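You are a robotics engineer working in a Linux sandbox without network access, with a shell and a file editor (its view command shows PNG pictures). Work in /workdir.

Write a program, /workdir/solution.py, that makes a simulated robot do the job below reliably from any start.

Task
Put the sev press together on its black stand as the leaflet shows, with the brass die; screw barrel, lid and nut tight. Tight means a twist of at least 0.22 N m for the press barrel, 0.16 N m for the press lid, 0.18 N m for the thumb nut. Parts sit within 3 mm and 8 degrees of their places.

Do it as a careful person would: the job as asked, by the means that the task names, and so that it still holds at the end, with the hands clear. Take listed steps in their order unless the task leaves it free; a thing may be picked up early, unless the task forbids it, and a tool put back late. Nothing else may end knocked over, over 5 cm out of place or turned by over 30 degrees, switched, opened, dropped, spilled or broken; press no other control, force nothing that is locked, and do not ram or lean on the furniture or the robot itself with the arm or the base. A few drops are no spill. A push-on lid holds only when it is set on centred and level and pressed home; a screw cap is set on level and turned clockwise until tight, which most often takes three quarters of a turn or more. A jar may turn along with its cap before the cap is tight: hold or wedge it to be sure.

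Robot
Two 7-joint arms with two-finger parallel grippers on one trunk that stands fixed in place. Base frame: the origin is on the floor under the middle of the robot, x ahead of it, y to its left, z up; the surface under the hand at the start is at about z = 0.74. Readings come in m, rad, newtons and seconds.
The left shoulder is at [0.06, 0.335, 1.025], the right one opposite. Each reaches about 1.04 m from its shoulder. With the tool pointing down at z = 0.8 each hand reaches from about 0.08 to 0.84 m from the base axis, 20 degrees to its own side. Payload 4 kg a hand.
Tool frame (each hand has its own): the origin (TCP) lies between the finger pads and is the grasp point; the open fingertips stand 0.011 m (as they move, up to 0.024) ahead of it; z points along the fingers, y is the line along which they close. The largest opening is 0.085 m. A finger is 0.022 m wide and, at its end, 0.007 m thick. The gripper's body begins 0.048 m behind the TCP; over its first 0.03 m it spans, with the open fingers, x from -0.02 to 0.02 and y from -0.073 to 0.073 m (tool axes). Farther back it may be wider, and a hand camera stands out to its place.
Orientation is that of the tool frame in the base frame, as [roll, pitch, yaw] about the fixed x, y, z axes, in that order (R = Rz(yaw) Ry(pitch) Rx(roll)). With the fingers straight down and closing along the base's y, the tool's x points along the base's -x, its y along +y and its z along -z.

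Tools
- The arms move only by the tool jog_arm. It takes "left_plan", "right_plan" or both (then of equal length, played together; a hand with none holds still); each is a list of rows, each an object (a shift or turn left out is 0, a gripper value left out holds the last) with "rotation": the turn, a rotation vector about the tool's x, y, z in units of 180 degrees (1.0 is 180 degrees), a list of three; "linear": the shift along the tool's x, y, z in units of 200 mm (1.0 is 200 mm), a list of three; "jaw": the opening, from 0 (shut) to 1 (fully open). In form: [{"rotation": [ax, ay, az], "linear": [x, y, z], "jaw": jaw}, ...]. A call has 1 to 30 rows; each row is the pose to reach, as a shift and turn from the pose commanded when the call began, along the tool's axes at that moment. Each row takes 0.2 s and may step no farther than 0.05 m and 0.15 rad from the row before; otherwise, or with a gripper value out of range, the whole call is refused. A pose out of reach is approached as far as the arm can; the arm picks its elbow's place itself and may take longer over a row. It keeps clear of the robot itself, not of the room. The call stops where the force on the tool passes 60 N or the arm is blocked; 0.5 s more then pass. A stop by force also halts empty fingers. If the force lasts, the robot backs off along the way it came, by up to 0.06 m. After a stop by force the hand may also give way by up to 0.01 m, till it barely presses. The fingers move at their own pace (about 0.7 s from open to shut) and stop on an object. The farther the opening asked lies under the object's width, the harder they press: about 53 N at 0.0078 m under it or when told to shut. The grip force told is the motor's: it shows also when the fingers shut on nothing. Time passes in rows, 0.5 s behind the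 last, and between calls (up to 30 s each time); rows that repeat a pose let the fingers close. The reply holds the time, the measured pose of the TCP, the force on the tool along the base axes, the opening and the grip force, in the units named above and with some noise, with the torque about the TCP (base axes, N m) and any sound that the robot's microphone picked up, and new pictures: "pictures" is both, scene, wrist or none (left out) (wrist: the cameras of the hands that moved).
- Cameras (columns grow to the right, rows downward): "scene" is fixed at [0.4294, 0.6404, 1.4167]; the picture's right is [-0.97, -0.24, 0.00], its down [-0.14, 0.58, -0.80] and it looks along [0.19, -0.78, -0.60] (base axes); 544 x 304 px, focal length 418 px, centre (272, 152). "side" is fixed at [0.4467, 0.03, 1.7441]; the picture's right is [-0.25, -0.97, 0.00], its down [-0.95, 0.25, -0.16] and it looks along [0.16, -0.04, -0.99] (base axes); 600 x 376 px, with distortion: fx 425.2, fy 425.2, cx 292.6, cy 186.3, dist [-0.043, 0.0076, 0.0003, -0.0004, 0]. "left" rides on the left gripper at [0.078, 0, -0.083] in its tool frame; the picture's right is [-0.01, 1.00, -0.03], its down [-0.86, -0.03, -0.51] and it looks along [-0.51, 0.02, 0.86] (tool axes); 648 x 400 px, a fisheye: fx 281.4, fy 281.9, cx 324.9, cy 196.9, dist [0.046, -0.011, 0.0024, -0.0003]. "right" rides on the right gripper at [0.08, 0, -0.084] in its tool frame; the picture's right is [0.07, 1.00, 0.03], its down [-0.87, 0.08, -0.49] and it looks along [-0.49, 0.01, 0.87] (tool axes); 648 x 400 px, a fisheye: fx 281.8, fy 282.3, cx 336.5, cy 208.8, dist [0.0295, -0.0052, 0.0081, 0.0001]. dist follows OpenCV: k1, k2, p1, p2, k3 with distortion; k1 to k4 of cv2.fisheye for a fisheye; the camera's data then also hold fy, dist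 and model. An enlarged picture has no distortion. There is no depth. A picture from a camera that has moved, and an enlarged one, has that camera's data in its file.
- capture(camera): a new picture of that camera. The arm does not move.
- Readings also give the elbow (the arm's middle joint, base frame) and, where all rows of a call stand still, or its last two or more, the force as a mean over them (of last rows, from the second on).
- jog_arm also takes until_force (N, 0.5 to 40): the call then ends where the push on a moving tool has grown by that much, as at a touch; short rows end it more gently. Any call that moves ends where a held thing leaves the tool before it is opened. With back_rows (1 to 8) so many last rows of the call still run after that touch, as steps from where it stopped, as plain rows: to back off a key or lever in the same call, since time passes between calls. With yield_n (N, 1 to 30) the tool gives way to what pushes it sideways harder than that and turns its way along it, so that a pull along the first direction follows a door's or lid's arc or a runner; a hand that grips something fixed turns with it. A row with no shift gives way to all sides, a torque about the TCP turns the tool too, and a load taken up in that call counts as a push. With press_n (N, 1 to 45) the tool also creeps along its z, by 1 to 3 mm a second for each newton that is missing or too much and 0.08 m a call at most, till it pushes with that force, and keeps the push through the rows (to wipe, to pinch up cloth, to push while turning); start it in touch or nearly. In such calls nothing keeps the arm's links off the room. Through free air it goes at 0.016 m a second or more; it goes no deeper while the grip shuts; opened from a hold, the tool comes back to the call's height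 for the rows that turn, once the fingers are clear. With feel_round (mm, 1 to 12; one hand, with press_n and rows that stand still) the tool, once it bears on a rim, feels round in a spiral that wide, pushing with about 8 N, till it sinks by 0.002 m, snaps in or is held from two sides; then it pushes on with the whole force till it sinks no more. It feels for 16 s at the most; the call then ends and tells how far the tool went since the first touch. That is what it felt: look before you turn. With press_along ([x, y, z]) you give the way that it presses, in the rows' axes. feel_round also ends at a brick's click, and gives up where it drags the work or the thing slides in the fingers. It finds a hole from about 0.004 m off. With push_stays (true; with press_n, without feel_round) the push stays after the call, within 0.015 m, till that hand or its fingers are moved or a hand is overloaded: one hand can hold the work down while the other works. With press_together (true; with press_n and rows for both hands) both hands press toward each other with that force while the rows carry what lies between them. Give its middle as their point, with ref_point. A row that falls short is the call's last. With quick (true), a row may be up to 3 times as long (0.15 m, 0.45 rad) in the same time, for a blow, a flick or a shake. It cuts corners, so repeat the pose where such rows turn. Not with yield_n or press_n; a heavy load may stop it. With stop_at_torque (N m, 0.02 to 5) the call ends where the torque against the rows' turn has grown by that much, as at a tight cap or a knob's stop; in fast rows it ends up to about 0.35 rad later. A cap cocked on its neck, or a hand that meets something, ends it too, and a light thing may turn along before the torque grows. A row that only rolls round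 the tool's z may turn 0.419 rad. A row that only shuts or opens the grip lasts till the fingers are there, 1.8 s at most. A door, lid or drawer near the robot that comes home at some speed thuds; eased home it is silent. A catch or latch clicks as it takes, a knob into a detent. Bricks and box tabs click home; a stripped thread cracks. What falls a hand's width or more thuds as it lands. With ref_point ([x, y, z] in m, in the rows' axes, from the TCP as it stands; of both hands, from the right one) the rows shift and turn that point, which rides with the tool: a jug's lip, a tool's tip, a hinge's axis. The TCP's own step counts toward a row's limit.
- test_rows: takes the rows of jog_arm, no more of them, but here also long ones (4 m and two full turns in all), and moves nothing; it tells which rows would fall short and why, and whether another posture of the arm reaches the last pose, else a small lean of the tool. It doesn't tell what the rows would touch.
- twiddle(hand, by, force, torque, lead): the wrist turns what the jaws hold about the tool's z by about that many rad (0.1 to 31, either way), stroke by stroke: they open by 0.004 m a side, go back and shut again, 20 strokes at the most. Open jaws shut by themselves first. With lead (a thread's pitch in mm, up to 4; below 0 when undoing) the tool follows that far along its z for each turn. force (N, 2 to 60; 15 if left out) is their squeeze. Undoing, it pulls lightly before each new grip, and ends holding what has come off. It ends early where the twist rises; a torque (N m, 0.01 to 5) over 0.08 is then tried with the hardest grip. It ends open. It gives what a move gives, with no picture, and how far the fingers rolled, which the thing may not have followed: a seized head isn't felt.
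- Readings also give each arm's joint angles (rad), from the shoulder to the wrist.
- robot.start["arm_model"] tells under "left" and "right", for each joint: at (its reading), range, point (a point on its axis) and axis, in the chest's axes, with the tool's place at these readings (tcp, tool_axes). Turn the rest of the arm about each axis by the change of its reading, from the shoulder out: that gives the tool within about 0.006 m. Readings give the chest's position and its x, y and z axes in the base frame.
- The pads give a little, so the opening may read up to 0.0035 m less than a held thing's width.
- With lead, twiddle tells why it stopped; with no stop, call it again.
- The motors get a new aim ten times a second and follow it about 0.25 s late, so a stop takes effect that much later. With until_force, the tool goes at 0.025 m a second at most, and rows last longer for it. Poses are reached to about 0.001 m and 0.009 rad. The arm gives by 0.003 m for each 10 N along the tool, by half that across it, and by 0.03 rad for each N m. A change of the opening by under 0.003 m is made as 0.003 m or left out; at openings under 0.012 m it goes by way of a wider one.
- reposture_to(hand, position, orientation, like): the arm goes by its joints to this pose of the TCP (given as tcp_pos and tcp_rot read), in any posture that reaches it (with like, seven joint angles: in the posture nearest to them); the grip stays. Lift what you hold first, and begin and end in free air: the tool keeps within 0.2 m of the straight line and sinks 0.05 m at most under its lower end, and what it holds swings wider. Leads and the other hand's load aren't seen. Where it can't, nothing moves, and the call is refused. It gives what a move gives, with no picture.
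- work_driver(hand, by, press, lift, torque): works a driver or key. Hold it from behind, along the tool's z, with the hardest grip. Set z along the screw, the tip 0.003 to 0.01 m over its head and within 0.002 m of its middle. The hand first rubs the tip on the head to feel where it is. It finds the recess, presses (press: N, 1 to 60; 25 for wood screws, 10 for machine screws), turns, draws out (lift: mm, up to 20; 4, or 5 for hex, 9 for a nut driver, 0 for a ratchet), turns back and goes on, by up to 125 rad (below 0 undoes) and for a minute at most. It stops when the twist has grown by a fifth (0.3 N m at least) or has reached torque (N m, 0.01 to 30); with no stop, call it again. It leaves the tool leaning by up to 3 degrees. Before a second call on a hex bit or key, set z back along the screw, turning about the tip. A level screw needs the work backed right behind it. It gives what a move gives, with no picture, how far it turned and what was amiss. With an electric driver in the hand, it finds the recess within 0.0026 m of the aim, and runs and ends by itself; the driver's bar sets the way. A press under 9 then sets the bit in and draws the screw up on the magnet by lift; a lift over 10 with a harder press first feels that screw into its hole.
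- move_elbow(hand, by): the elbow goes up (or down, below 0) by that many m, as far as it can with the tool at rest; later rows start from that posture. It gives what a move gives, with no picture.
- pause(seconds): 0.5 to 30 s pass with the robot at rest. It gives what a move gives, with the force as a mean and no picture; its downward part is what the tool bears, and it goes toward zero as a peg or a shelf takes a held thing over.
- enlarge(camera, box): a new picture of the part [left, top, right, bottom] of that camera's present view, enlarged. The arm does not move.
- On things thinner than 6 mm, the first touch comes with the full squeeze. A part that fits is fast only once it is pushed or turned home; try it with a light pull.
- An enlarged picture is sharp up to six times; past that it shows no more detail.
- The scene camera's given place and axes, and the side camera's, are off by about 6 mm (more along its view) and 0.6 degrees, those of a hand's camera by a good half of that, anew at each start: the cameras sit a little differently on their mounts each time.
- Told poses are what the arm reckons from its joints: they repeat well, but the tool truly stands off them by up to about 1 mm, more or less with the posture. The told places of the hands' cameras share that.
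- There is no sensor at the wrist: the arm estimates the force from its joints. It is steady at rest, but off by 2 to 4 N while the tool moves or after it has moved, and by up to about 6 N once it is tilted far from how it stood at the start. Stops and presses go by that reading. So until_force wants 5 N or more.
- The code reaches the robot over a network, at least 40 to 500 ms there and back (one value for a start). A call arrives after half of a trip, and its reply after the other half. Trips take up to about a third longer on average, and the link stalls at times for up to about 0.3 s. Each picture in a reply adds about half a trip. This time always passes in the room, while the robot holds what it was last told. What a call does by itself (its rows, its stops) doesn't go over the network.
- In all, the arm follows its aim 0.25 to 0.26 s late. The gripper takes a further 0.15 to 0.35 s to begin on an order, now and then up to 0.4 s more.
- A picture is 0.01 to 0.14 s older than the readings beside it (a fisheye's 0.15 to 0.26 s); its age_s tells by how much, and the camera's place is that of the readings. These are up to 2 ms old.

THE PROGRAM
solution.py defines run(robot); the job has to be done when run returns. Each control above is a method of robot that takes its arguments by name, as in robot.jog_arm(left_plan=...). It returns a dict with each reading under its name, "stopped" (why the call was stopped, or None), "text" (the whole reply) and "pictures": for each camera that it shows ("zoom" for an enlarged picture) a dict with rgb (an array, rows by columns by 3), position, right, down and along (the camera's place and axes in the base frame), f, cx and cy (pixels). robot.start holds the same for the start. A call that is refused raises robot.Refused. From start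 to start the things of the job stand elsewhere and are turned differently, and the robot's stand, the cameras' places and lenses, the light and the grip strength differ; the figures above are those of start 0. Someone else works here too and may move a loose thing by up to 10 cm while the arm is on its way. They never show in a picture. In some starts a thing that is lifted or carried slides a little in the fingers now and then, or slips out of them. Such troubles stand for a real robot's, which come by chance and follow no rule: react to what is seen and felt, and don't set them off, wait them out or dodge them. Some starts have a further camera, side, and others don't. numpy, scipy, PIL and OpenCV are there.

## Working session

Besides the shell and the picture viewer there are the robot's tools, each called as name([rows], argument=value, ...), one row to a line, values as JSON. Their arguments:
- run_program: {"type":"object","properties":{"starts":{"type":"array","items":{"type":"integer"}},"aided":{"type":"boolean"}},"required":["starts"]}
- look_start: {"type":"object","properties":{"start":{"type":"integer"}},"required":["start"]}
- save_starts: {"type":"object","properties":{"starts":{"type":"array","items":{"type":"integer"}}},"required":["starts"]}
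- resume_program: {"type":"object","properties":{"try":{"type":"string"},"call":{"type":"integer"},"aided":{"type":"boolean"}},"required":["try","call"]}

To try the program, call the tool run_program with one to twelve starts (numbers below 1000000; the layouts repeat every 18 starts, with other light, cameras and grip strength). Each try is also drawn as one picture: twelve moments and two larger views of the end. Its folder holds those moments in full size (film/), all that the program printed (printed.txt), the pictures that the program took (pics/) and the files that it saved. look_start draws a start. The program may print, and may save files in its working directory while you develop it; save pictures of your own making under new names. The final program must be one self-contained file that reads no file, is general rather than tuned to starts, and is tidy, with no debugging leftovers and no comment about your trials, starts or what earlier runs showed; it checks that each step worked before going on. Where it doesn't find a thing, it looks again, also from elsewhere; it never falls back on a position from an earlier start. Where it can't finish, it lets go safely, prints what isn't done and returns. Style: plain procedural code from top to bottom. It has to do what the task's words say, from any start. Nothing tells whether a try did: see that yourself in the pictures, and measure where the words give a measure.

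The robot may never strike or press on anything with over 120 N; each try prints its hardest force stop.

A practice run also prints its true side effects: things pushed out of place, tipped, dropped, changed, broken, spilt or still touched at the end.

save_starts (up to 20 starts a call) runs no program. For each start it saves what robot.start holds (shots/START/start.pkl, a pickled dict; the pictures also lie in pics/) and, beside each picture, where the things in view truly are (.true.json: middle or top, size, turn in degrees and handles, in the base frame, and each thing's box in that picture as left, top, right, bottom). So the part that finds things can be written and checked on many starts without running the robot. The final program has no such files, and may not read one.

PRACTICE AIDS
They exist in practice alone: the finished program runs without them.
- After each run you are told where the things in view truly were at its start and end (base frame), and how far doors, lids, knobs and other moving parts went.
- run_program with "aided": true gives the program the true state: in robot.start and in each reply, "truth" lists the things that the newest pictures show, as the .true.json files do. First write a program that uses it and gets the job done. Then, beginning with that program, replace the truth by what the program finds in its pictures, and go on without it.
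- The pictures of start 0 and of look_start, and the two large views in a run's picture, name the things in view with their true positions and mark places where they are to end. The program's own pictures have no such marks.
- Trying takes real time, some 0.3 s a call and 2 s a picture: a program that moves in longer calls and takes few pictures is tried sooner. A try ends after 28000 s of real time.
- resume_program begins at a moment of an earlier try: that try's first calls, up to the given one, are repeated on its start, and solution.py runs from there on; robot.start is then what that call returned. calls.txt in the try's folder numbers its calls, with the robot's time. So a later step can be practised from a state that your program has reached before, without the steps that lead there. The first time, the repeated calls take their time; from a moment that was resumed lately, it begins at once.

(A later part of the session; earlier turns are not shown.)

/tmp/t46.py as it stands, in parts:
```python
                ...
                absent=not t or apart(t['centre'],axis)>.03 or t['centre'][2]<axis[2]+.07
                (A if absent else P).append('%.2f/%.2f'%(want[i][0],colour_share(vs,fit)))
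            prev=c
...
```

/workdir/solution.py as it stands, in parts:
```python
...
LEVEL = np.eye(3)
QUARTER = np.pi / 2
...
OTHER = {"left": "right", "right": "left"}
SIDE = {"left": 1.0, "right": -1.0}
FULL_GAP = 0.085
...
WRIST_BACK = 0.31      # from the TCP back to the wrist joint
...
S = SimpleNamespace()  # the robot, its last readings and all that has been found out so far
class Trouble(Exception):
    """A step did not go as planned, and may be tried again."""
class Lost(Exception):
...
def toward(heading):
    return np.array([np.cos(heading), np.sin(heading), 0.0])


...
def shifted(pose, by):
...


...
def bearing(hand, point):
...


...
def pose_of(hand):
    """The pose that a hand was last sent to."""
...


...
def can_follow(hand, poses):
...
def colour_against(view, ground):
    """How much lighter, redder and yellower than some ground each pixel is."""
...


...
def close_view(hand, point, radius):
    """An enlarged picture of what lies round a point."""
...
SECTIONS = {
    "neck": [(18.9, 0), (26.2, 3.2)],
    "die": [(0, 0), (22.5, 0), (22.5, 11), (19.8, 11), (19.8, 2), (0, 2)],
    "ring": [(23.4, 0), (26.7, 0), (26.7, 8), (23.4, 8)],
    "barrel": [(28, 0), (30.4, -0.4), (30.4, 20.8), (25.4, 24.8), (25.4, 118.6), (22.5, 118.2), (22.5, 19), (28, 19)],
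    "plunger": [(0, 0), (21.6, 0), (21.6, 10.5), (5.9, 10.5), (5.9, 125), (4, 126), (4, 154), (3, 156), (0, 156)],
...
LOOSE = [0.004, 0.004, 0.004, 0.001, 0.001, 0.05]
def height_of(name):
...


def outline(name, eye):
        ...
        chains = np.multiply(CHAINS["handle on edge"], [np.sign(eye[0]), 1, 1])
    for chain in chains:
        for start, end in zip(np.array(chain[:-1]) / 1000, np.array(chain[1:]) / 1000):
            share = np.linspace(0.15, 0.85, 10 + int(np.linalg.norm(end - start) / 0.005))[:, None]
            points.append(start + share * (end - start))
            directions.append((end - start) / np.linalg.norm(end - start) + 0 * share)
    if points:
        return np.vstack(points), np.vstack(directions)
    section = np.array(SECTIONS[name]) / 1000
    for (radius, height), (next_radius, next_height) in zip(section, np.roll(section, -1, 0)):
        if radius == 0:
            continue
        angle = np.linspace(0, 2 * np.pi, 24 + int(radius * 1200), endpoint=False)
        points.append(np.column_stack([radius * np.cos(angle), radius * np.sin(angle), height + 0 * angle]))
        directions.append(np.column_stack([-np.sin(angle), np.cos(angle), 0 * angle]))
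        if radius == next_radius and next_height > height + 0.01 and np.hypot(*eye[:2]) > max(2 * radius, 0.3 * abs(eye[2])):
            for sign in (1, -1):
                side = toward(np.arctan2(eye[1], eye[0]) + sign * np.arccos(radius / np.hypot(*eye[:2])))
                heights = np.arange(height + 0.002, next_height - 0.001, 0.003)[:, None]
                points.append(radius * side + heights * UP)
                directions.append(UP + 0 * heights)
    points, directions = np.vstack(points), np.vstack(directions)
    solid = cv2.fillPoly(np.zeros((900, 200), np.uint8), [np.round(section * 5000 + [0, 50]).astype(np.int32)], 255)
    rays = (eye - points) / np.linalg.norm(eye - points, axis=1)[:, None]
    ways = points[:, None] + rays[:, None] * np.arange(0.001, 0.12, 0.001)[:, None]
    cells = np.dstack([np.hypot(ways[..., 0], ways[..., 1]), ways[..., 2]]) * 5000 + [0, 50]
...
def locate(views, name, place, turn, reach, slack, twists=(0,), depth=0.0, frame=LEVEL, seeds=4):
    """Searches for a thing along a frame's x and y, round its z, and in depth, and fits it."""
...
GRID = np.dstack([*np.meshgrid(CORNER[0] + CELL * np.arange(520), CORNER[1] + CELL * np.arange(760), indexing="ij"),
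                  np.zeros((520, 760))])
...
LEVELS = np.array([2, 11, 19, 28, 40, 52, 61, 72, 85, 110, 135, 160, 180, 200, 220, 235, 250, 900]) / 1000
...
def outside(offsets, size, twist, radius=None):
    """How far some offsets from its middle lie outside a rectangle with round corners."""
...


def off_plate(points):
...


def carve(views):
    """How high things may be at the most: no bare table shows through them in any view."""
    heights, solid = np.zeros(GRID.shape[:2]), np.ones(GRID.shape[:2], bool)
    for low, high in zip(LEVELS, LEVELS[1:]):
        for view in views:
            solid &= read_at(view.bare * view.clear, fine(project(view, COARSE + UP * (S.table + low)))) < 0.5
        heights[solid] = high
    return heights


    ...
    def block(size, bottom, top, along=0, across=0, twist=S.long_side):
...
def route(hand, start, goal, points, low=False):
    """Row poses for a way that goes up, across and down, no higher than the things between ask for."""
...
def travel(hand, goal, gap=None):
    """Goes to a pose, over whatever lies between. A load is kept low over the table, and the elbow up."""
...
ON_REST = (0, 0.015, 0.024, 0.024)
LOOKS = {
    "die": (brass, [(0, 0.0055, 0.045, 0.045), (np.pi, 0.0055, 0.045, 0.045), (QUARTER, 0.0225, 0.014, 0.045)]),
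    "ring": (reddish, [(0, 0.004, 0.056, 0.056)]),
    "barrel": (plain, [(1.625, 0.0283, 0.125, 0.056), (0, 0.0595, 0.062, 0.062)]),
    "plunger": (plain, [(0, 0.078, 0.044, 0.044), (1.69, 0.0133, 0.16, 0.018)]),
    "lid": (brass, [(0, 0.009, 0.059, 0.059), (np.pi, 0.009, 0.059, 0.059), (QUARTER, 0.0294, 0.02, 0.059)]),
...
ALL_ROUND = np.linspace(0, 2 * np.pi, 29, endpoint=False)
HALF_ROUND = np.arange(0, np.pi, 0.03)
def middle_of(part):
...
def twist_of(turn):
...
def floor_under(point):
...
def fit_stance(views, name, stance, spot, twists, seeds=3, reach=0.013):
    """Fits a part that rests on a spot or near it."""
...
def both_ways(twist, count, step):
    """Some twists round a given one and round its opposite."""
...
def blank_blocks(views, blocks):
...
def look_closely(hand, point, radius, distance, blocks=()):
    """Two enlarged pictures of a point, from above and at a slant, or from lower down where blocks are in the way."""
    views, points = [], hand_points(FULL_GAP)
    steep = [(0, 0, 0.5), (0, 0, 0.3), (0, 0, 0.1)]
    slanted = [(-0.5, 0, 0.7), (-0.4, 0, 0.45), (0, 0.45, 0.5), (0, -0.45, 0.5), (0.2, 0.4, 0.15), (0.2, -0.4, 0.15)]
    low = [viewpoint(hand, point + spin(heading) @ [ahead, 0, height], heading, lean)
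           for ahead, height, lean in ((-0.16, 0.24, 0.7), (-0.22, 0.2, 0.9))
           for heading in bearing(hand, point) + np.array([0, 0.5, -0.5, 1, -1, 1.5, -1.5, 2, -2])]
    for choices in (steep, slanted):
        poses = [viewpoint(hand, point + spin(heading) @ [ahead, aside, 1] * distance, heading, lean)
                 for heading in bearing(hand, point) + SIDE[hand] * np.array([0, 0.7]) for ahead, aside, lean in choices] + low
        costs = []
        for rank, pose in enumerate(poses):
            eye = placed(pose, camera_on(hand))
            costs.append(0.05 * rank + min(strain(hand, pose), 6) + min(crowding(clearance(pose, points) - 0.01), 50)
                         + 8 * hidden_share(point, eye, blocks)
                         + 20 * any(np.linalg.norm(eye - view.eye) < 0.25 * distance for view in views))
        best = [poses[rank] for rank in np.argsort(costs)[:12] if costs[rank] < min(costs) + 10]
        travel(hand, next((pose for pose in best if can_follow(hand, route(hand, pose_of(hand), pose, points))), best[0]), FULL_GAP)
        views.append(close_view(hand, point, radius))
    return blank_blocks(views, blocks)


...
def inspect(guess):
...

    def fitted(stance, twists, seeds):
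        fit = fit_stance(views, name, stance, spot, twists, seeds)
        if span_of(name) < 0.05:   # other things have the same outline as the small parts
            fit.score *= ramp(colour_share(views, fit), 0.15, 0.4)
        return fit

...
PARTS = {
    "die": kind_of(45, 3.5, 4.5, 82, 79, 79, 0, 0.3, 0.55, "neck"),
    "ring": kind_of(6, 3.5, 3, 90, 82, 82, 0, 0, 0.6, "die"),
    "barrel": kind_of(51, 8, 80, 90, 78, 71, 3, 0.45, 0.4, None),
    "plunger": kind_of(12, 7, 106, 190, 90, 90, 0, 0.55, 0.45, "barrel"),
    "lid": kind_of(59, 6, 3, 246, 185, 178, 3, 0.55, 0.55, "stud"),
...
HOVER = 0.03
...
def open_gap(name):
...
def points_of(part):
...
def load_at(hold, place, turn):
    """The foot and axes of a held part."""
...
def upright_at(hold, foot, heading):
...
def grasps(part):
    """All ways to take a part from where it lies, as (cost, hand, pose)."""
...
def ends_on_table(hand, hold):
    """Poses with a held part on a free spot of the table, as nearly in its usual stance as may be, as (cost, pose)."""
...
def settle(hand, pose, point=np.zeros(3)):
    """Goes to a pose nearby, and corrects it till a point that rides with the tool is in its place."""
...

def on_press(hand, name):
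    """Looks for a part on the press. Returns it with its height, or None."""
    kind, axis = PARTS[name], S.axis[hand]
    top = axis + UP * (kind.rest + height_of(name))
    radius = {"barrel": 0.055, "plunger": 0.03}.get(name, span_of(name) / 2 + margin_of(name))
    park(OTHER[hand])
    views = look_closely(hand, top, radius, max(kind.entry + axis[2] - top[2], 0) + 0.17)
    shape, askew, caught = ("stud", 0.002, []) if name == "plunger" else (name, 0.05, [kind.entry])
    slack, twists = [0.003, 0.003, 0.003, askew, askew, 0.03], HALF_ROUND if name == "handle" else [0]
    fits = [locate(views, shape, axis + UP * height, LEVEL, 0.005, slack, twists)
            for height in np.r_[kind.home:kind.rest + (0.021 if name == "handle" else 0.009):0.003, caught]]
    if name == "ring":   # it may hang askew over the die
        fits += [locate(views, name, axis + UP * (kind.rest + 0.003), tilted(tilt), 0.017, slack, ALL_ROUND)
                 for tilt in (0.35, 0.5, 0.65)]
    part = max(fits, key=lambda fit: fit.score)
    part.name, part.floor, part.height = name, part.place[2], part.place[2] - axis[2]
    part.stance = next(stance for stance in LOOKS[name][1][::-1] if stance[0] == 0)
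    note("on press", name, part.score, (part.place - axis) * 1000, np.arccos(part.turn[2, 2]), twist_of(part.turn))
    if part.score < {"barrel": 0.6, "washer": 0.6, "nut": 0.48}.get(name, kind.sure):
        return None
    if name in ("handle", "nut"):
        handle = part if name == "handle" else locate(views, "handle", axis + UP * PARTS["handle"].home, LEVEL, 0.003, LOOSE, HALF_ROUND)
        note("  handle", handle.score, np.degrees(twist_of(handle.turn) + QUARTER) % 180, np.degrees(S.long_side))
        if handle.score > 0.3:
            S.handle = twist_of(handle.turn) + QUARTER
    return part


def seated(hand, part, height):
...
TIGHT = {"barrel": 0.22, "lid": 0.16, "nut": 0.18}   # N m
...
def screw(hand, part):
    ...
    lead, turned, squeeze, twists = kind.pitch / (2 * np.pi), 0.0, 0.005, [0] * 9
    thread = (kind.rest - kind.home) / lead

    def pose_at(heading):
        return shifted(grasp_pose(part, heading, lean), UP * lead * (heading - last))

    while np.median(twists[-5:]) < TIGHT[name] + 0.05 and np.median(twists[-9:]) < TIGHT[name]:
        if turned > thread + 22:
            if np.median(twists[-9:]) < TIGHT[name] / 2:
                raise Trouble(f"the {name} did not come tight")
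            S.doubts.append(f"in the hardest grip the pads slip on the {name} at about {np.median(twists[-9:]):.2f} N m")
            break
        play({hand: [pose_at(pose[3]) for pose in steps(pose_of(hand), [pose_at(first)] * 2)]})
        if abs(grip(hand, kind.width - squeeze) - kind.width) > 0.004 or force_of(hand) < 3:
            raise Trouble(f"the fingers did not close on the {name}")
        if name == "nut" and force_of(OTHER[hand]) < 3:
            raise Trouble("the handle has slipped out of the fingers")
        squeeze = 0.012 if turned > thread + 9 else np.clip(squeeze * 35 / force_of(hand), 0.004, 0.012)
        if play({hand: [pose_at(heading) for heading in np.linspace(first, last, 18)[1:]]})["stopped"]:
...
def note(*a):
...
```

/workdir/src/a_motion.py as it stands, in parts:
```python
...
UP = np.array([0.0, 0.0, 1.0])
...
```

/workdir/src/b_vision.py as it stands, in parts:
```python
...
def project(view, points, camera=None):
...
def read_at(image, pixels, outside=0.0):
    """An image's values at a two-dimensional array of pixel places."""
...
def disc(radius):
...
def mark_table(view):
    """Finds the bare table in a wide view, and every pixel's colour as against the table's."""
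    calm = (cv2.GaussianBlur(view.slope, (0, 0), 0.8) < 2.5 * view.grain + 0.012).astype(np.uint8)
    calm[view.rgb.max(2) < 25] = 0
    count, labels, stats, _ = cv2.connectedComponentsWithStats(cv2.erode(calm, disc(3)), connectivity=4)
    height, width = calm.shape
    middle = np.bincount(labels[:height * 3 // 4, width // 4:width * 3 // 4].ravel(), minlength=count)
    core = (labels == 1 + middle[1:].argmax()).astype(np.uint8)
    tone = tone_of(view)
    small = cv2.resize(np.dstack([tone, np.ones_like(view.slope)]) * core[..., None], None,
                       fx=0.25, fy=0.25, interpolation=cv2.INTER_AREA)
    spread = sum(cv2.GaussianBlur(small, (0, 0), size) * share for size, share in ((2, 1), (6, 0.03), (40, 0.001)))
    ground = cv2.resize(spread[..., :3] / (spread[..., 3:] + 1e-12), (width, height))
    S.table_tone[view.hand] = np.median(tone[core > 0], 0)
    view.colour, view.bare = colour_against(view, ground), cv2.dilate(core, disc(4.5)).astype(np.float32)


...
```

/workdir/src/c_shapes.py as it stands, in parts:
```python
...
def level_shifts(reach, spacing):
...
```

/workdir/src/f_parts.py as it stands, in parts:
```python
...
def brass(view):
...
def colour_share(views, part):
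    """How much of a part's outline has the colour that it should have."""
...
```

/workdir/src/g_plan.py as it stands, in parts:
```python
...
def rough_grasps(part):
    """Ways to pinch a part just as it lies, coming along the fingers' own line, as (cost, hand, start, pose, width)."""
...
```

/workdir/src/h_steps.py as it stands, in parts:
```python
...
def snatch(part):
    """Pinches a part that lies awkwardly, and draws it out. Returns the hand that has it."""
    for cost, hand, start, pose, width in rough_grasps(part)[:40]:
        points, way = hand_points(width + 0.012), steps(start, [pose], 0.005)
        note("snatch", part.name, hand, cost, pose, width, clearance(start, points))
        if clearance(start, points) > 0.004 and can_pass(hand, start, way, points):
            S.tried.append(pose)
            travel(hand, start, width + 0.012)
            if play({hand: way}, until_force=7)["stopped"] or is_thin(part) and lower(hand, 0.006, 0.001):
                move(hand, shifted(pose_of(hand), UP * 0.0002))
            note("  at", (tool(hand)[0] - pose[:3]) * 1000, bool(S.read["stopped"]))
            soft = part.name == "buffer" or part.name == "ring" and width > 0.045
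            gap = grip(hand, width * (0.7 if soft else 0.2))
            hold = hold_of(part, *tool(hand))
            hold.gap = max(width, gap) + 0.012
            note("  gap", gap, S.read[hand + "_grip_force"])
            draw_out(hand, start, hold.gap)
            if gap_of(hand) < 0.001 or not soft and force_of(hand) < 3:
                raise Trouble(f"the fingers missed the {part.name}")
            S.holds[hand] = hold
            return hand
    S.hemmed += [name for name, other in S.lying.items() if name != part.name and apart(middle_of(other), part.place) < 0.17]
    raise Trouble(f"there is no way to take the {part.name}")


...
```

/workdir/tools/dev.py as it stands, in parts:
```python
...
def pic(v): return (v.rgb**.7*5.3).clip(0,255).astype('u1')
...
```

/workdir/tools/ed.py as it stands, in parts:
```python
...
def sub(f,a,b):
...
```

```bash
cd /workdir && python - <<'EOF'
s=open('/tmp/t46.py').read()
s=s.replace("(A if absent else P).append('%.2f/%.2f'%(want[i][0],colour_share(vs,fit)))",
"""pts=fit.place+UP*.002+level_shifts(.014,.001)[None]
                sh=[read_at(brass(v),project(v,pts)).mean() for v in vs]
                (A if absent else P).append('%.2f/%.2f,%.2f'%(want[i][0],*sh))
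                if absent and want[i][0]>.5 or not absent and want[i][0]<.65:
                    im=np.hstack([cv2.resize(pic(v),(200,200)) for v in vs]); cv2.putText(im,f"{run} v{i} {absent} {want[i][0]:.2f}",(3,14),0,.45,(255,255,0),1); cv2.imwrite(f'/tmp/die_{run}_{i}.png',im[...,::-1])""")
open('/tmp/t46.py','w').write(s)
EOF
rm -f /tmp/die_*.png; (python /tmp/t46.py '03[3-7]' > /tmp/a.txt 2>&1 &) ; timeout 500 python /tmp/t46.py '0[34][0189]' > /tmp/b.txt 2>&1; sleep 40; tail -n 5 /tmp/a.txt | cut -c1-700; tail -n 5 /tmp/b.txt | cut -c1-700; python - <<'EOF'
import cv2,glob,numpy as np
I=[cv2.imread(f) for f in sorted(glob.glob('/tmp/die_*.png'))][:15]
while len(I)%3: I.append(I[0]*0)
cv2.imwrite('/tmp/o.png',np.vstack([np.hstack(I[i:i+3]) for i in range(0,len(I),3)]))
EOF
```

```text
absent 0.35/0.01,0.00 0.35/0.01,0.00 0.42/0.01,0.03 0.43/0.01,0.02 0.43/0.01,0.03 0.44/0.01,0.02 0.44/0.02,0.02 0.45/0.02,0.02 0.46/0.00,0.00 0.46/0.00,0.01 0.46/0.00,0.01 0.47/0.00,0.00 0.47/0.00,0.01 0.49/0.00,0.00 0.49/0.00,0.00 0.49/0.01,0.01 0.49/0.01,0.02 0.49/0.01,0.02 0.50/0.00,0.00 0.50/0.00,0.00 0.50/0.00,0.00 0.50/0.01,0.01 0.52/0.00,0.00 0.53/0.00,0.00 0.54/0.00,0.00 0.54/0.00,0.01
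present 0.58/0.95,0.98 0.59/0.89,0.93 0.62/0.92,0.95 0.64/0.91,0.94 0.70/0.93,0.96 0.71/0.93,0.95 0.71/0.94,0.95 0.71/0.95,0.95 0.71/0.95,0.95 0.71/0.95,0.95 0.72/0.94,0.95 0.72/0.94,0.95 0.72/0.94,0.97 0.72/0.94,0.97 0.72/0.95,0.95 0.72/0.95,0.95 0.72/0.95,0.95 0.73/0.91,0.95 0.73/0.93,0.95 0.73/0.94,0.95 0.73/0.94,0.95 0.73/0.94,0.95 0.73/0.94,0.95 0.73/0.94,0.97 0.73/0.95,0.95 0.73/0.95,0.95 0.73/0.95,0.95 0.73/0.95,0.95 0.73/0.95,0.95 0.73/0.95,0.95 0.73/0.95,0.97 0.74/0.91,0.95 0.74/0.95,0.95 0.75/0.94,0.97 0.75/0.94,0.97 0.75/0.95,0.96 0.76/0.96,0.97 0.78/0.93,0.94 0.78/0.93,0.94 0.78/0.93,0.96 0.78/0.96,0.97 0.79/0.91,0.94 0.79/0.92,0.96 0.79/0.93,0.95 0.79/0.93,0.96 0.79/0.95,0.96 0.
absent 0.42/0.00,0.00 0.43/0.00,0.00 0.43/0.00,0.00 0.44/0.00,0.00 0.74/0.91,0.95
present 0.61/0.94,0.95 0.62/0.93,0.97 0.68/0.92,0.94 0.69/0.93,0.94 0.71/0.91,0.95 0.71/0.92,0.93 0.71/0.93,0.94 0.71/0.95,0.96 0.72/0.91,0.96 0.73/0.92,0.95 0.73/0.93,0.94 0.73/0.94,0.96 0.74/0.91,0.95 0.74/0.93,0.94 0.75/0.91,0.95 0.75/0.91,0.95 0.75/0.92,0.96 0.75/0.95,0.97 0.75/0.95,0.97 0.76/0.91,0.95 0.76/0.92,0.96 0.76/0.93,0.93 0.77/0.91,0.94 0.77/0.92,0.93 0.77/0.94,0.97 0.78/0.95,0.97 0.81/0.93,0.95 0.81/0.93,0.96 0.81/0.94,0.95 0.81/0.94,0.96 0.81/0.95,0.97 0.82/0.90,0.94 0.82/0.94,0.94 0.82/0.94,0.97 0.83/0.93,0.96 0.83/0.95,0.97 0.83/0.95,0.97 0.84/0.92,0.95 0.84/0.95,0.97 0.85/0.93,0.96 0.85/0.93,0.97 0.87/0.92,0.95
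```

View /tmp/o.png

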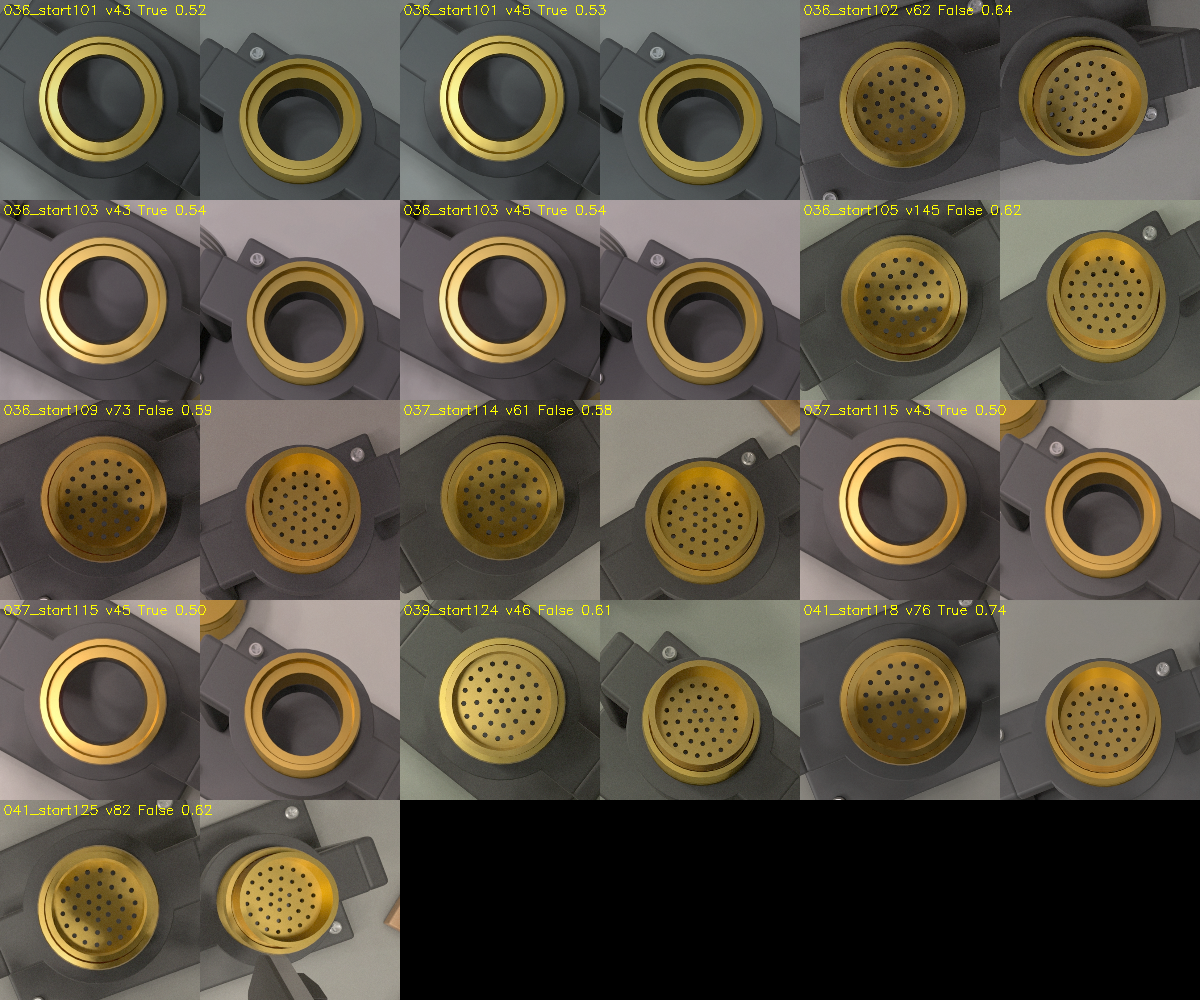

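```bash
cd /workdir && cp -r src /tmp/src_041 && python - <<'EOF'
exec(open('tools/ed.py').read())
sub('f','''        views.append(close_view(hand, point, radius))
    return blank_blocks(views, blocks)''','''        views.append(close_view(hand, point, radius))
        views[-1].colour, views[-1].bare = colour_against(views[-1], S.table_tone[hand]), 0
    return blank_blocks(views, blocks)''')
sub('f','''    for view in views:
        view.colour, view.bare = colour_against(view, S.table_tone[view.hand]), 0

    def fitted''','''
    def fitted''')
sub('h','''def on_press(hand, name):''','''def is_there(views, part):
    """Tells a part from the bare press, whose neck has much the same outline as the die and the ring."""
    if part.score < {"barrel": 0.58, "plunger": 0.36}.get(part.name, 0.47):
        return False
    if part.name == "die":
        floor = part.place + UP * 0.002 + level_shifts(0.014, 0.001)[None]
        return read_at(brass(views[0]), project(views[0], floor)).mean() > 0.5
    return part.name != "ring" or colour_share(views, part) > 0.68


def on_press(hand, name):''')
sub('h','''    part = max(fits, key=lambda fit: fit.score)
    part.name, part.floor, part.height = name, part.place[2], part.place[2] - axis[2]
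    part.stance = next(stance for stance in LOOKS[name][1][::-1] if stance[0] == 0)
    note("on press", name, part.score, (part.place - axis) * 1000, np.arccos(part.turn[2, 2]), twist_of(part.turn))
    if part.score < {"barrel": 0.6, "washer": 0.6, "nut": 0.48}.get(name, kind.sure):
        return None
''','''    part = max((fit for fit in fits if is_there(views, fit)), key=lambda fit: fit.score, default=None)
    if not part:
        note("not on press", name, max(fit.score for fit in fits))
        return None
    part.name, part.floor, part.height = name, part.place[2], part.place[2] - axis[2]
    part.stance = next(stance for stance in LOOKS[name][1][::-1] if stance[0] == 0)
    note("on press", name, part.score, (part.place - axis) * 1000, np.arccos(part.turn[2, 2]), twist_of(part.turn))
''')
sub('h','''{"barrel": 0.58, "plunger": 0.36}''','''{"barrel": 0.58, "stud": 0.36}''')
EOF
cat > tools/final.py <<'EOF'
import glob,re,ast,sys
text=''.join(open(f).read() for f in sorted(glob.glob('/workdir/src/[a-y]_*.py')))
text=''.join(l for l in text.splitlines(True) if not re.match(r'\s*note\(',l))
assert 'note(' not in text
tree=ast.parse(text)
open('/workdir/solution.py','w').write(text)
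loads={n.id for n in ast.walk(tree) if isinstance(n,ast.Name) and isinstance(n.ctx,ast.Load)}
for n in tree.body:
    names=[n.name] if isinstance(n,(ast.FunctionDef,ast.ClassDef)) else [t.id for t in n.targets if isinstance(t,ast.Name)] if isinstance(n,ast.Assign) else [a.asname or a.name for a in n.names] if isinstance(n,(ast.Import,ast.ImportFrom)) else []
    for x in names:
        if x not in loads and x!='run': print('unused global',x)
    if isinstance(n,ast.FunctionDef):
        st={m.id for m in ast.walk(n) if isinstance(m,ast.Name) and isinstance(m.ctx,ast.Store)}|{a.arg for a in n.args.args}
        ld={m.id for m in ast.walk(n) if isinstance(m,ast.Name) and isinstance(m.ctx,ast.Load)}
        for x in st-ld-{'_'}: print('unused in',n.name,x)
at=[(m.attr,type(m.ctx)) for m in ast.walk(tree) if isinstance(m,ast.Attribute)]
print('attrs never read',{a for a,c in at if c is ast.Store}-{a for a,c in at if c is ast.Load})
print('lines',text.count('\n'),'longest',max(map(len,text.splitlines())),'over 130:',sum(len(l)>130 for l in text.splitlines()),'over 120:',sum(len(l)>120 for l in text.splitlines()))
EOF
python tools/final.py
```

```text
unused in mark_table stats
unused in snatch cost
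attrs never read set()
lines 1968 longest 137 over 130: 8 over 120: 35
```

```bash
cd /workdir && python - <<'EOF'
exec(open('tools/ed.py').read())
sub('b','count, labels, stats, _ = cv2.connectedComponentsWithStats(cv2.erode(calm, disc(3)), connectivity=4)','count, labels = cv2.connectedComponents(cv2.erode(calm, disc(3)), connectivity=4)')
sub('h','for cost, hand, start, pose, width in rough_grasps(part)[:40]:','for _, hand, start, pose, width in rough_grasps(part)[:40]:')
sub('h','note("snatch", part.name, hand, cost, pose','note("snatch", part.name, hand, pose')
EOF
python tools/final.py; awk 'length>120 && !/^ *note\(/ {print FILENAME":"FNR": "$0}' src/*.py
```

```text
attrs never read set()
lines 1968 longest 137 over 130: 8 over 120: 35
src/a_motion.py:286:     return (S.read[hand + "_elbow"] - S.shoulder[hand]) @ toward(bearing(hand, place - turn[:, 2] * WRIST_BACK) + SIDE[hand] * QUARTER)
src/c_shapes.py:59:         if radius == next_radius and next_height > height + 0.01 and np.hypot(*eye[:2]) > max(2 * radius, 0.3 * abs(eye[2])):
src/d_room.py:58:                       for (radius, height), (next_radius, next_height) in zip(section, section[1:]) if next_height > height])
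src/d_room.py:97:               "barrel": block((60, 60), 71, 190), "plunger": block((14, 14), 190, 247), "lid": block((60, 60), 178, 196),
src/d_room.py:121:         free[(LEVELS[:-1] < block.top) & (LEVELS[1:] > block.bottom * hollow)] &= outside(GRID - block.centre, *block.shape) > 0
src/e_find.py:97:         necks = [locate([view], "neck", neck + values[6:] / 1000, LEVEL, reach, still, depth=depth) for view in neck_views]
src/e_find.py:101:                  for view, fit in zip([pad_view] + neck_views, [pads] + necks) if fit.score > (0.5 if fit is pads else least)]
src/f_parts.py:94:     askew = 0.06 if off_plate(spot) < max(stance[2:]) / 2 or spot[2] > S.table or stance not in LOOKS[name][1] else 0.003
src/f_parts.py:96:                   [0.004, 0.004, 0.0007 + 0.04 * askew, askew, askew, 0.05], twists if stance[2] != stance[3] else [0], seeds=seeds)
src/f_parts.py:116:         maps.append(cv2.dilate(cv2.filter2D(edges.real, -1, circle.real) + cv2.filter2D(edges.imag, -1, circle.imag), None))
src/f_parts.py:149:             part = fit_stance(near, name, stance, floor_under(spot) + UP * rise, both_ways(best_twist[row, column], 5, 0.07),
src/f_parts.py:184:         hidden |= ((outside(rays - block.centre, *block.shape) < 0) & (block.bottom < heights) & (heights < block.top)).any(1)
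src/f_parts.py:198:                  for heading in bearing(hand, point) + SIDE[hand] * np.array([0, 0.7]) for ahead, aside, lean in choices] + low
src/f_parts.py:206:         travel(hand, next((pose for pose in best if can_follow(hand, route(hand, pose_of(hand), pose, points))), best[0]), FULL_GAP)
src/f_parts.py:234:     fits = [fitted(stance, both_ways(twist, 9, 0.03) if stance == guess.stance else ALL_ROUND, 3) for stance in LOOKS[name][1]]
src/f_parts.py:257:             for offset in offsets[outside(offsets, *block.shape) < 0.005] for stance in LOOKS[name][1] if stance != ON_REST]
src/g_plan.py:82:     return SimpleNamespace(name=part.name, middle=turn.T @ (middle_of(part) - place), points=(points_of(part) - place) @ turn,
src/g_plan.py:145:         high, low = (upright_at(hold, S.axis[hand] + UP * height, heading) for height in (kind.entry + HOVER, kind.rest))
src/g_plan.py:167:         if amiss > {"plunger": 0.2, "lid": 0.9}.get(hold.name, np.pi):   # it would topple, so it is laid on its side first
src/g_plan.py:235:         lowest = middle[2] + 0.001 if by_faces and not roll else floor + 0.001   # held high, it can be tipped off its edge
src/g_plan.py:248:             cost += 30 * width + 20 * abs(offset) + (8 if part.name == "handle" else 2) * abs(roll) + 4 * min(abs(across @ axis), 0.3)
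src/h_steps.py:59:     part = locate(views, hold.name, foot, own, reach, [0.002, 0.002, 0.0007, 0.002, 0.002, 0.015], twists, frame=turn[:, [2, 0, 1]])
src/h_steps.py:131:     ends = [shifted(pose, UP * 0.02) for cost, pose in sorted(ends_on_table(hand, hold), key=lambda end: end[0]) if cost < np.inf]
src/h_steps.py:167:     S.hemmed += [name for name, other in S.lying.items() if name != part.name and apart(middle_of(other), part.place) < 0.17]
src/h_steps.py:210:     for angle in sorted(angles[abs(angles) < 2], key=lambda angle: abs(np.sin(pose[3] + angle - S.long_side)) + 0.03 * abs(angle)):
src/h_steps.py:219:     """Lets the held part down to a height, trying a little to each side where it catches. Tells whether it got there."""
src/h_steps.py:242:         poses = [pads_on(axis, axis[2] + kind.home + kind.corner, width, bearing(hand, axis) + swing, lean) for lean in (0.2, 0.35, 0.5)]
src/h_steps.py:264:         settle(hand, upright_at(hold, centre + UP * (kind.entry + 0.005), heading), load_at(hold, np.zeros(3), LEVEL)[0])
src/h_steps.py:303:         handle = part if name == "handle" else locate(views, "handle", axis + UP * PARTS["handle"].home, LEVEL, 0.003, LOOSE, HALF_ROUND)
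src/h_steps.py:333:     now, wanted = (min((line, line + np.pi), key=lambda way: SIDE[hand] * np.sin(way)) for line in (S.handle, S.long_side))
src/h_steps.py:351:                  + crowding(other_hand.query(placed(pose, points[points[:, 2] < -0.02]))[0].min() - 0.015) for pose in poses]
src/h_steps.py:385:             S.doubts.append(f"in the hardest grip the pads slip on the {name} at about {np.median(twists[-9:]):.2f} N m")
src/i_job.py:58:             if off_plate(part.place) < 0.1 and not any(cost < 1.8 and -0.01 < pose[4] < 0.8 for cost, _, pose in grasps(part)):
src/i_job.py:109:         if last not in TIGHT and not any(seated(which, on_press(which, last), PARTS[last].rest) for which in (hand, OTHER[hand])):
src/i_job.py:192:         print("The press is together, " + ("but " + "; ".join(S.doubts) if S.doubts else "with barrel, lid and nut tight") + ".")
```

```bash
cd /workdir && python - <<'EOF'
exec(open('tools/ed.py').read())
sub('a','''    return (S.read[hand + "_elbow"] - S.shoulder[hand]) @ toward(bearing(hand, place - turn[:, 2] * WRIST_BACK) + SIDE[hand] * QUARTER)''',
'''    out = toward(bearing(hand, place - turn[:, 2] * WRIST_BACK) + SIDE[hand] * QUARTER)
    return (S.read[hand + "_elbow"] - S.shoulder[hand]) @ out''')
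sub('c','''    section = np.array(SECTIONS[name]) / 1000
    for (radius''','''    section, off_axis = np.array(SECTIONS[name]) / 1000, np.hypot(*eye[:2])
    for (radius''')
sub('c','''and np.hypot(*eye[:2]) > max''','''and off_axis > max''')
sub('c','''np.arccos(radius / np.hypot(*eye[:2])))''','''np.arccos(radius / off_axis))''')
sub('d','''in zip(section, section[1:]) if next_height > height])''','''in zip(section, section[1:])
                      if next_height > height])''')
sub('d','''              "barrel": block((60, 60), 71, 190), "plunger": block((14, 14), 190, 247), "lid": block((60, 60), 178, 196),
              "buffer": block((26, 26), 196, 210), "handle": block((124, 24), 215, 233, twist=S.handle)}''',
'''              "barrel": block((60, 60), 71, 190), "plunger": block((14, 14), 190, 247),
              "lid": block((60, 60), 178, 196), "buffer": block((26, 26), 196, 210),
              "handle": block((124, 24), 215, 233, twist=S.handle)}''')
sub('d','''        free[(LEVELS[:-1] < block.top) & (LEVELS[1:] > block.bottom * hollow)] &= outside(GRID - block.centre, *block.shape) > 0''',
'''        levels = (LEVELS[:-1] < block.top) & (LEVELS[1:] > block.bottom * hollow)
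        free[levels] &= outside(GRID - block.centre, *block.shape) > 0''')
sub('e','''        necks = [locate([view], "neck", neck + values[6:] / 1000, LEVEL, reach, still, depth=depth) for view in neck_views]''',
'''        necks = [locate([view], "neck", neck + values[6:] / 1000, LEVEL, reach, still, depth=depth)
                 for view in neck_views]''')
sub('e','''[pads] + necks) if fit.score > (0.5''','''[pads] + necks)
                 if fit.score > (0.5''')
sub('f','''    askew = 0.06 if off_plate(spot) < max(stance[2:]) / 2 or spot[2] > S.table or stance not in LOOKS[name][1] else 0.003
    part = locate(views, name, spot + UP * stance[1] - turn[:, 2] * height_of(name) / 2, turn, reach,
                  [0.004, 0.004, 0.0007 + 0.04 * askew, askew, askew, 0.05], twists if stance[2] != stance[3] else [0], seeds=seeds)''',
'''    propped = off_plate(spot) < max(stance[2:]) / 2 or spot[2] > S.table or stance not in LOOKS[name][1]
    askew = 0.06 if propped else 0.003
    slack = [0.004, 0.004, 0.0007 + 0.04 * askew, askew, askew, 0.05]
    part = locate(views, name, spot + UP * stance[1] - turn[:, 2] * height_of(name) / 2, turn, reach, slack,
                  twists if stance[2] != stance[3] else [0], seeds=seeds)''')
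sub('f','''        maps.append(cv2.dilate(cv2.filter2D(edges.real, -1, circle.real) + cv2.filter2D(edges.imag, -1, circle.imag), None))''',
'''        match = cv2.filter2D(edges.real, -1, circle.real) + cv2.filter2D(edges.imag, -1, circle.imag)
        maps.append(cv2.dilate(match, None))''')
sub('f','''            part = fit_stance(near, name, stance, floor_under(spot) + UP * rise, both_ways(best_twist[row, column], 5, 0.07),
                              reach=max(0.013, max(size) / 4))''','''            part = fit_stance(near, name, stance, floor_under(spot) + UP * rise,
                              both_ways(best_twist[row, column], 5, 0.07), reach=max(0.013, max(size) / 4))''')
sub('f','''        hidden |= ((outside(rays - block.centre, *block.shape) < 0) & (block.bottom < heights) & (heights < block.top)).any(1)''',
'''        inside = (outside(rays - block.centre, *block.shape) < 0) & (block.bottom < heights) & (heights < block.top)
        hidden |= inside.any(1)''')
sub('f','''np.array([0, 0.7]) for ahead, aside, lean in choices] + low''','''np.array([0, 0.7])
                 for ahead, aside, lean in choices] + low''')
sub('f','''        travel(hand, next((pose for pose in best if can_follow(hand, route(hand, pose_of(hand), pose, points))), best[0]), FULL_GAP)''',
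'''        in_reach = (pose for pose in best if can_follow(hand, route(hand, pose_of(hand), pose, points)))
        travel(hand, next(in_reach, best[0]), FULL_GAP)''')
sub('f','''else ALL_ROUND, 3) for stance in LOOKS[name][1]]''','''else ALL_ROUND, 3)
            for stance in LOOKS[name][1]]''')
sub('f','''< 0.005] for stance in LOOKS[name][1] if stance != ON_REST]''','''< 0.005]
            for stance in LOOKS[name][1] if stance != ON_REST]''')
sub('g','''    return SimpleNamespace(name=part.name, middle=turn.T @ (middle_of(part) - place), points=(points_of(part) - place) @ turn,
                           axis=axis, lean=np.arctan2(axis[0], -axis[2]), gap=open_gap(part.name))''',
'''    middle, points = (middle_of(part) - place) @ turn, (points_of(part) - place) @ turn
    return SimpleNamespace(name=part.name, middle=middle, points=points, axis=axis,
                           lean=np.arctan2(axis[0], -axis[2]), gap=open_gap(part.name))''')
sub('g','''heading) for height in (kind.entry + HOVER, kind.rest))''','''heading)
                     for height in (kind.entry + HOVER, kind.rest))''')
sub('g','''   # it would topple, so it is laid on its side first''','''   # it would topple, so it goes on its side''')
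sub('g','''   # held high, it can be tipped off its edge''','''   # held high, it can be tipped flat''')
sub('g','''            cost += 30 * width + 20 * abs(offset) + (8 if part.name == "handle" else 2) * abs(roll) + 4 * min(abs(across @ axis), 0.3)''',
'''            cost += 30 * width + 20 * abs(offset) + (8 if part.name == "handle" else 2) * abs(roll)
            cost += 4 * min(abs(across @ axis), 0.3)''')
sub('h','''    part = locate(views, hold.name, foot, own, reach, [0.002, 0.002, 0.0007, 0.002, 0.002, 0.015], twists, frame=turn[:, [2, 0, 1]])''',
'''    slack = [0.002, 0.002, 0.0007, 0.002, 0.002, 0.015]
    part = locate(views, hold.name, foot, own, reach, slack, twists, frame=turn[:, [2, 0, 1]])''')
sub('h','''    ends = [shifted(pose, UP * 0.02) for cost, pose in sorted(ends_on_table(hand, hold), key=lambda end: end[0]) if cost < np.inf]''',
'''    ends = sorted(ends_on_table(hand, hold), key=lambda end: end[0])
    ends = [shifted(pose, UP * 0.02) for cost, pose in ends if cost < np.inf]''')
sub('h','''S.lying.items() if name != part.name''','''S.lying.items()
                 if name != part.name''')
sub('h','''    for angle in sorted(angles[abs(angles) < 2], key=lambda angle: abs(np.sin(pose[3] + angle - S.long_side)) + 0.03 * abs(angle)):''',
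'''    angles = angles[abs(angles) < 2]
    for angle in sorted(angles, key=lambda angle: abs(np.sin(pose[3] + angle - S.long_side)) + 0.03 * abs(angle)):''')
sub('h','''trying a little to each side where it catches. Tells whether it got there.''','''trying to each side where it catches. Tells whether it got there.''')
sub('h','''swing, lean) for lean in (0.2, 0.35, 0.5)]''','''swing, lean)
                 for lean in (0.2, 0.35, 0.5)]''')
sub('h','''        settle(hand, upright_at(hold, centre + UP * (kind.entry + 0.005), heading), load_at(hold, np.zeros(3), LEVEL)[0])''',
'''        foot = load_at(hold, np.zeros(3), LEVEL)[0]
        settle(hand, upright_at(hold, centre + UP * (kind.entry + 0.005), heading), foot)''')
sub('h','''        handle = part if name == "handle" else locate(views, "handle", axis + UP * PARTS["handle"].home, LEVEL, 0.003, LOOSE, HALF_ROUND)''',
'''        home = axis + UP * PARTS["handle"].home
        handle = part if name == "handle" else locate(views, "handle", home, LEVEL, 0.003, LOOSE, HALF_ROUND)''')
sub('h','''np.sin(way)) for line in (S.handle, S.long_side))''','''np.sin(way))
                   for line in (S.handle, S.long_side))''')
sub('h','''min() - 0.015) for pose in poses]''','''min() - 0.015)
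                 for pose in poses]''')
sub('h','''            if np.median(twists[-9:]) < TIGHT[name] / 2:
                raise Trouble(f"the {name} did not come tight")
            S.doubts.append(f"in the hardest grip the pads slip on the {name} at about {np.median(twists[-9:]):.2f} N m")''',
'''            reached = np.median(twists[-9:])
            if reached < TIGHT[name] / 2:
                raise Trouble(f"the {name} did not come tight")
            S.doubts.append(f"in the hardest grip the pads slip on the {name} at about {reached:.2f} N m")''')
sub('i','''            if off_plate(part.place) < 0.1 and not any(cost < 1.8 and -0.01 < pose[4] < 0.8 for cost, _, pose in grasps(part)):''',
'''            if off_plate(part.place) < 0.1 and not any(cost < 1.8 and -0.01 < pose[4] < 0.8
                                                       for cost, _, pose in grasps(part)):''')
sub('i','''        if last not in TIGHT and not any(seated(which, on_press(which, last), PARTS[last].rest) for which in (hand, OTHER[hand])):''',
'''        if last not in TIGHT and not any(seated(which, on_press(which, last), PARTS[last].rest)
                                         for which in (hand, OTHER[hand])):''')
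sub('i','''        print("The press is together, " + ("but " + "; ".join(S.doubts) if S.doubts else "with barrel, lid and nut tight") + ".")''',
'''        how = "but " + "; ".join(S.doubts) if S.doubts else "with barrel, lid and nut tight"
        print(f"The press is together, {how}.")''')
EOF
python tools/final.py; python -c "import solution" && rm -rf __pycache__; grep -n "truth\|open(" solution.py; free -m
```

```text
attrs never read set()
lines 1998 longest 120 over 130: 0 over 120: 0
               total        used        free      shared  buff/cache   available
Mem:            3984         403        2457          13        1367        3581
Swap:              0           0           0
```

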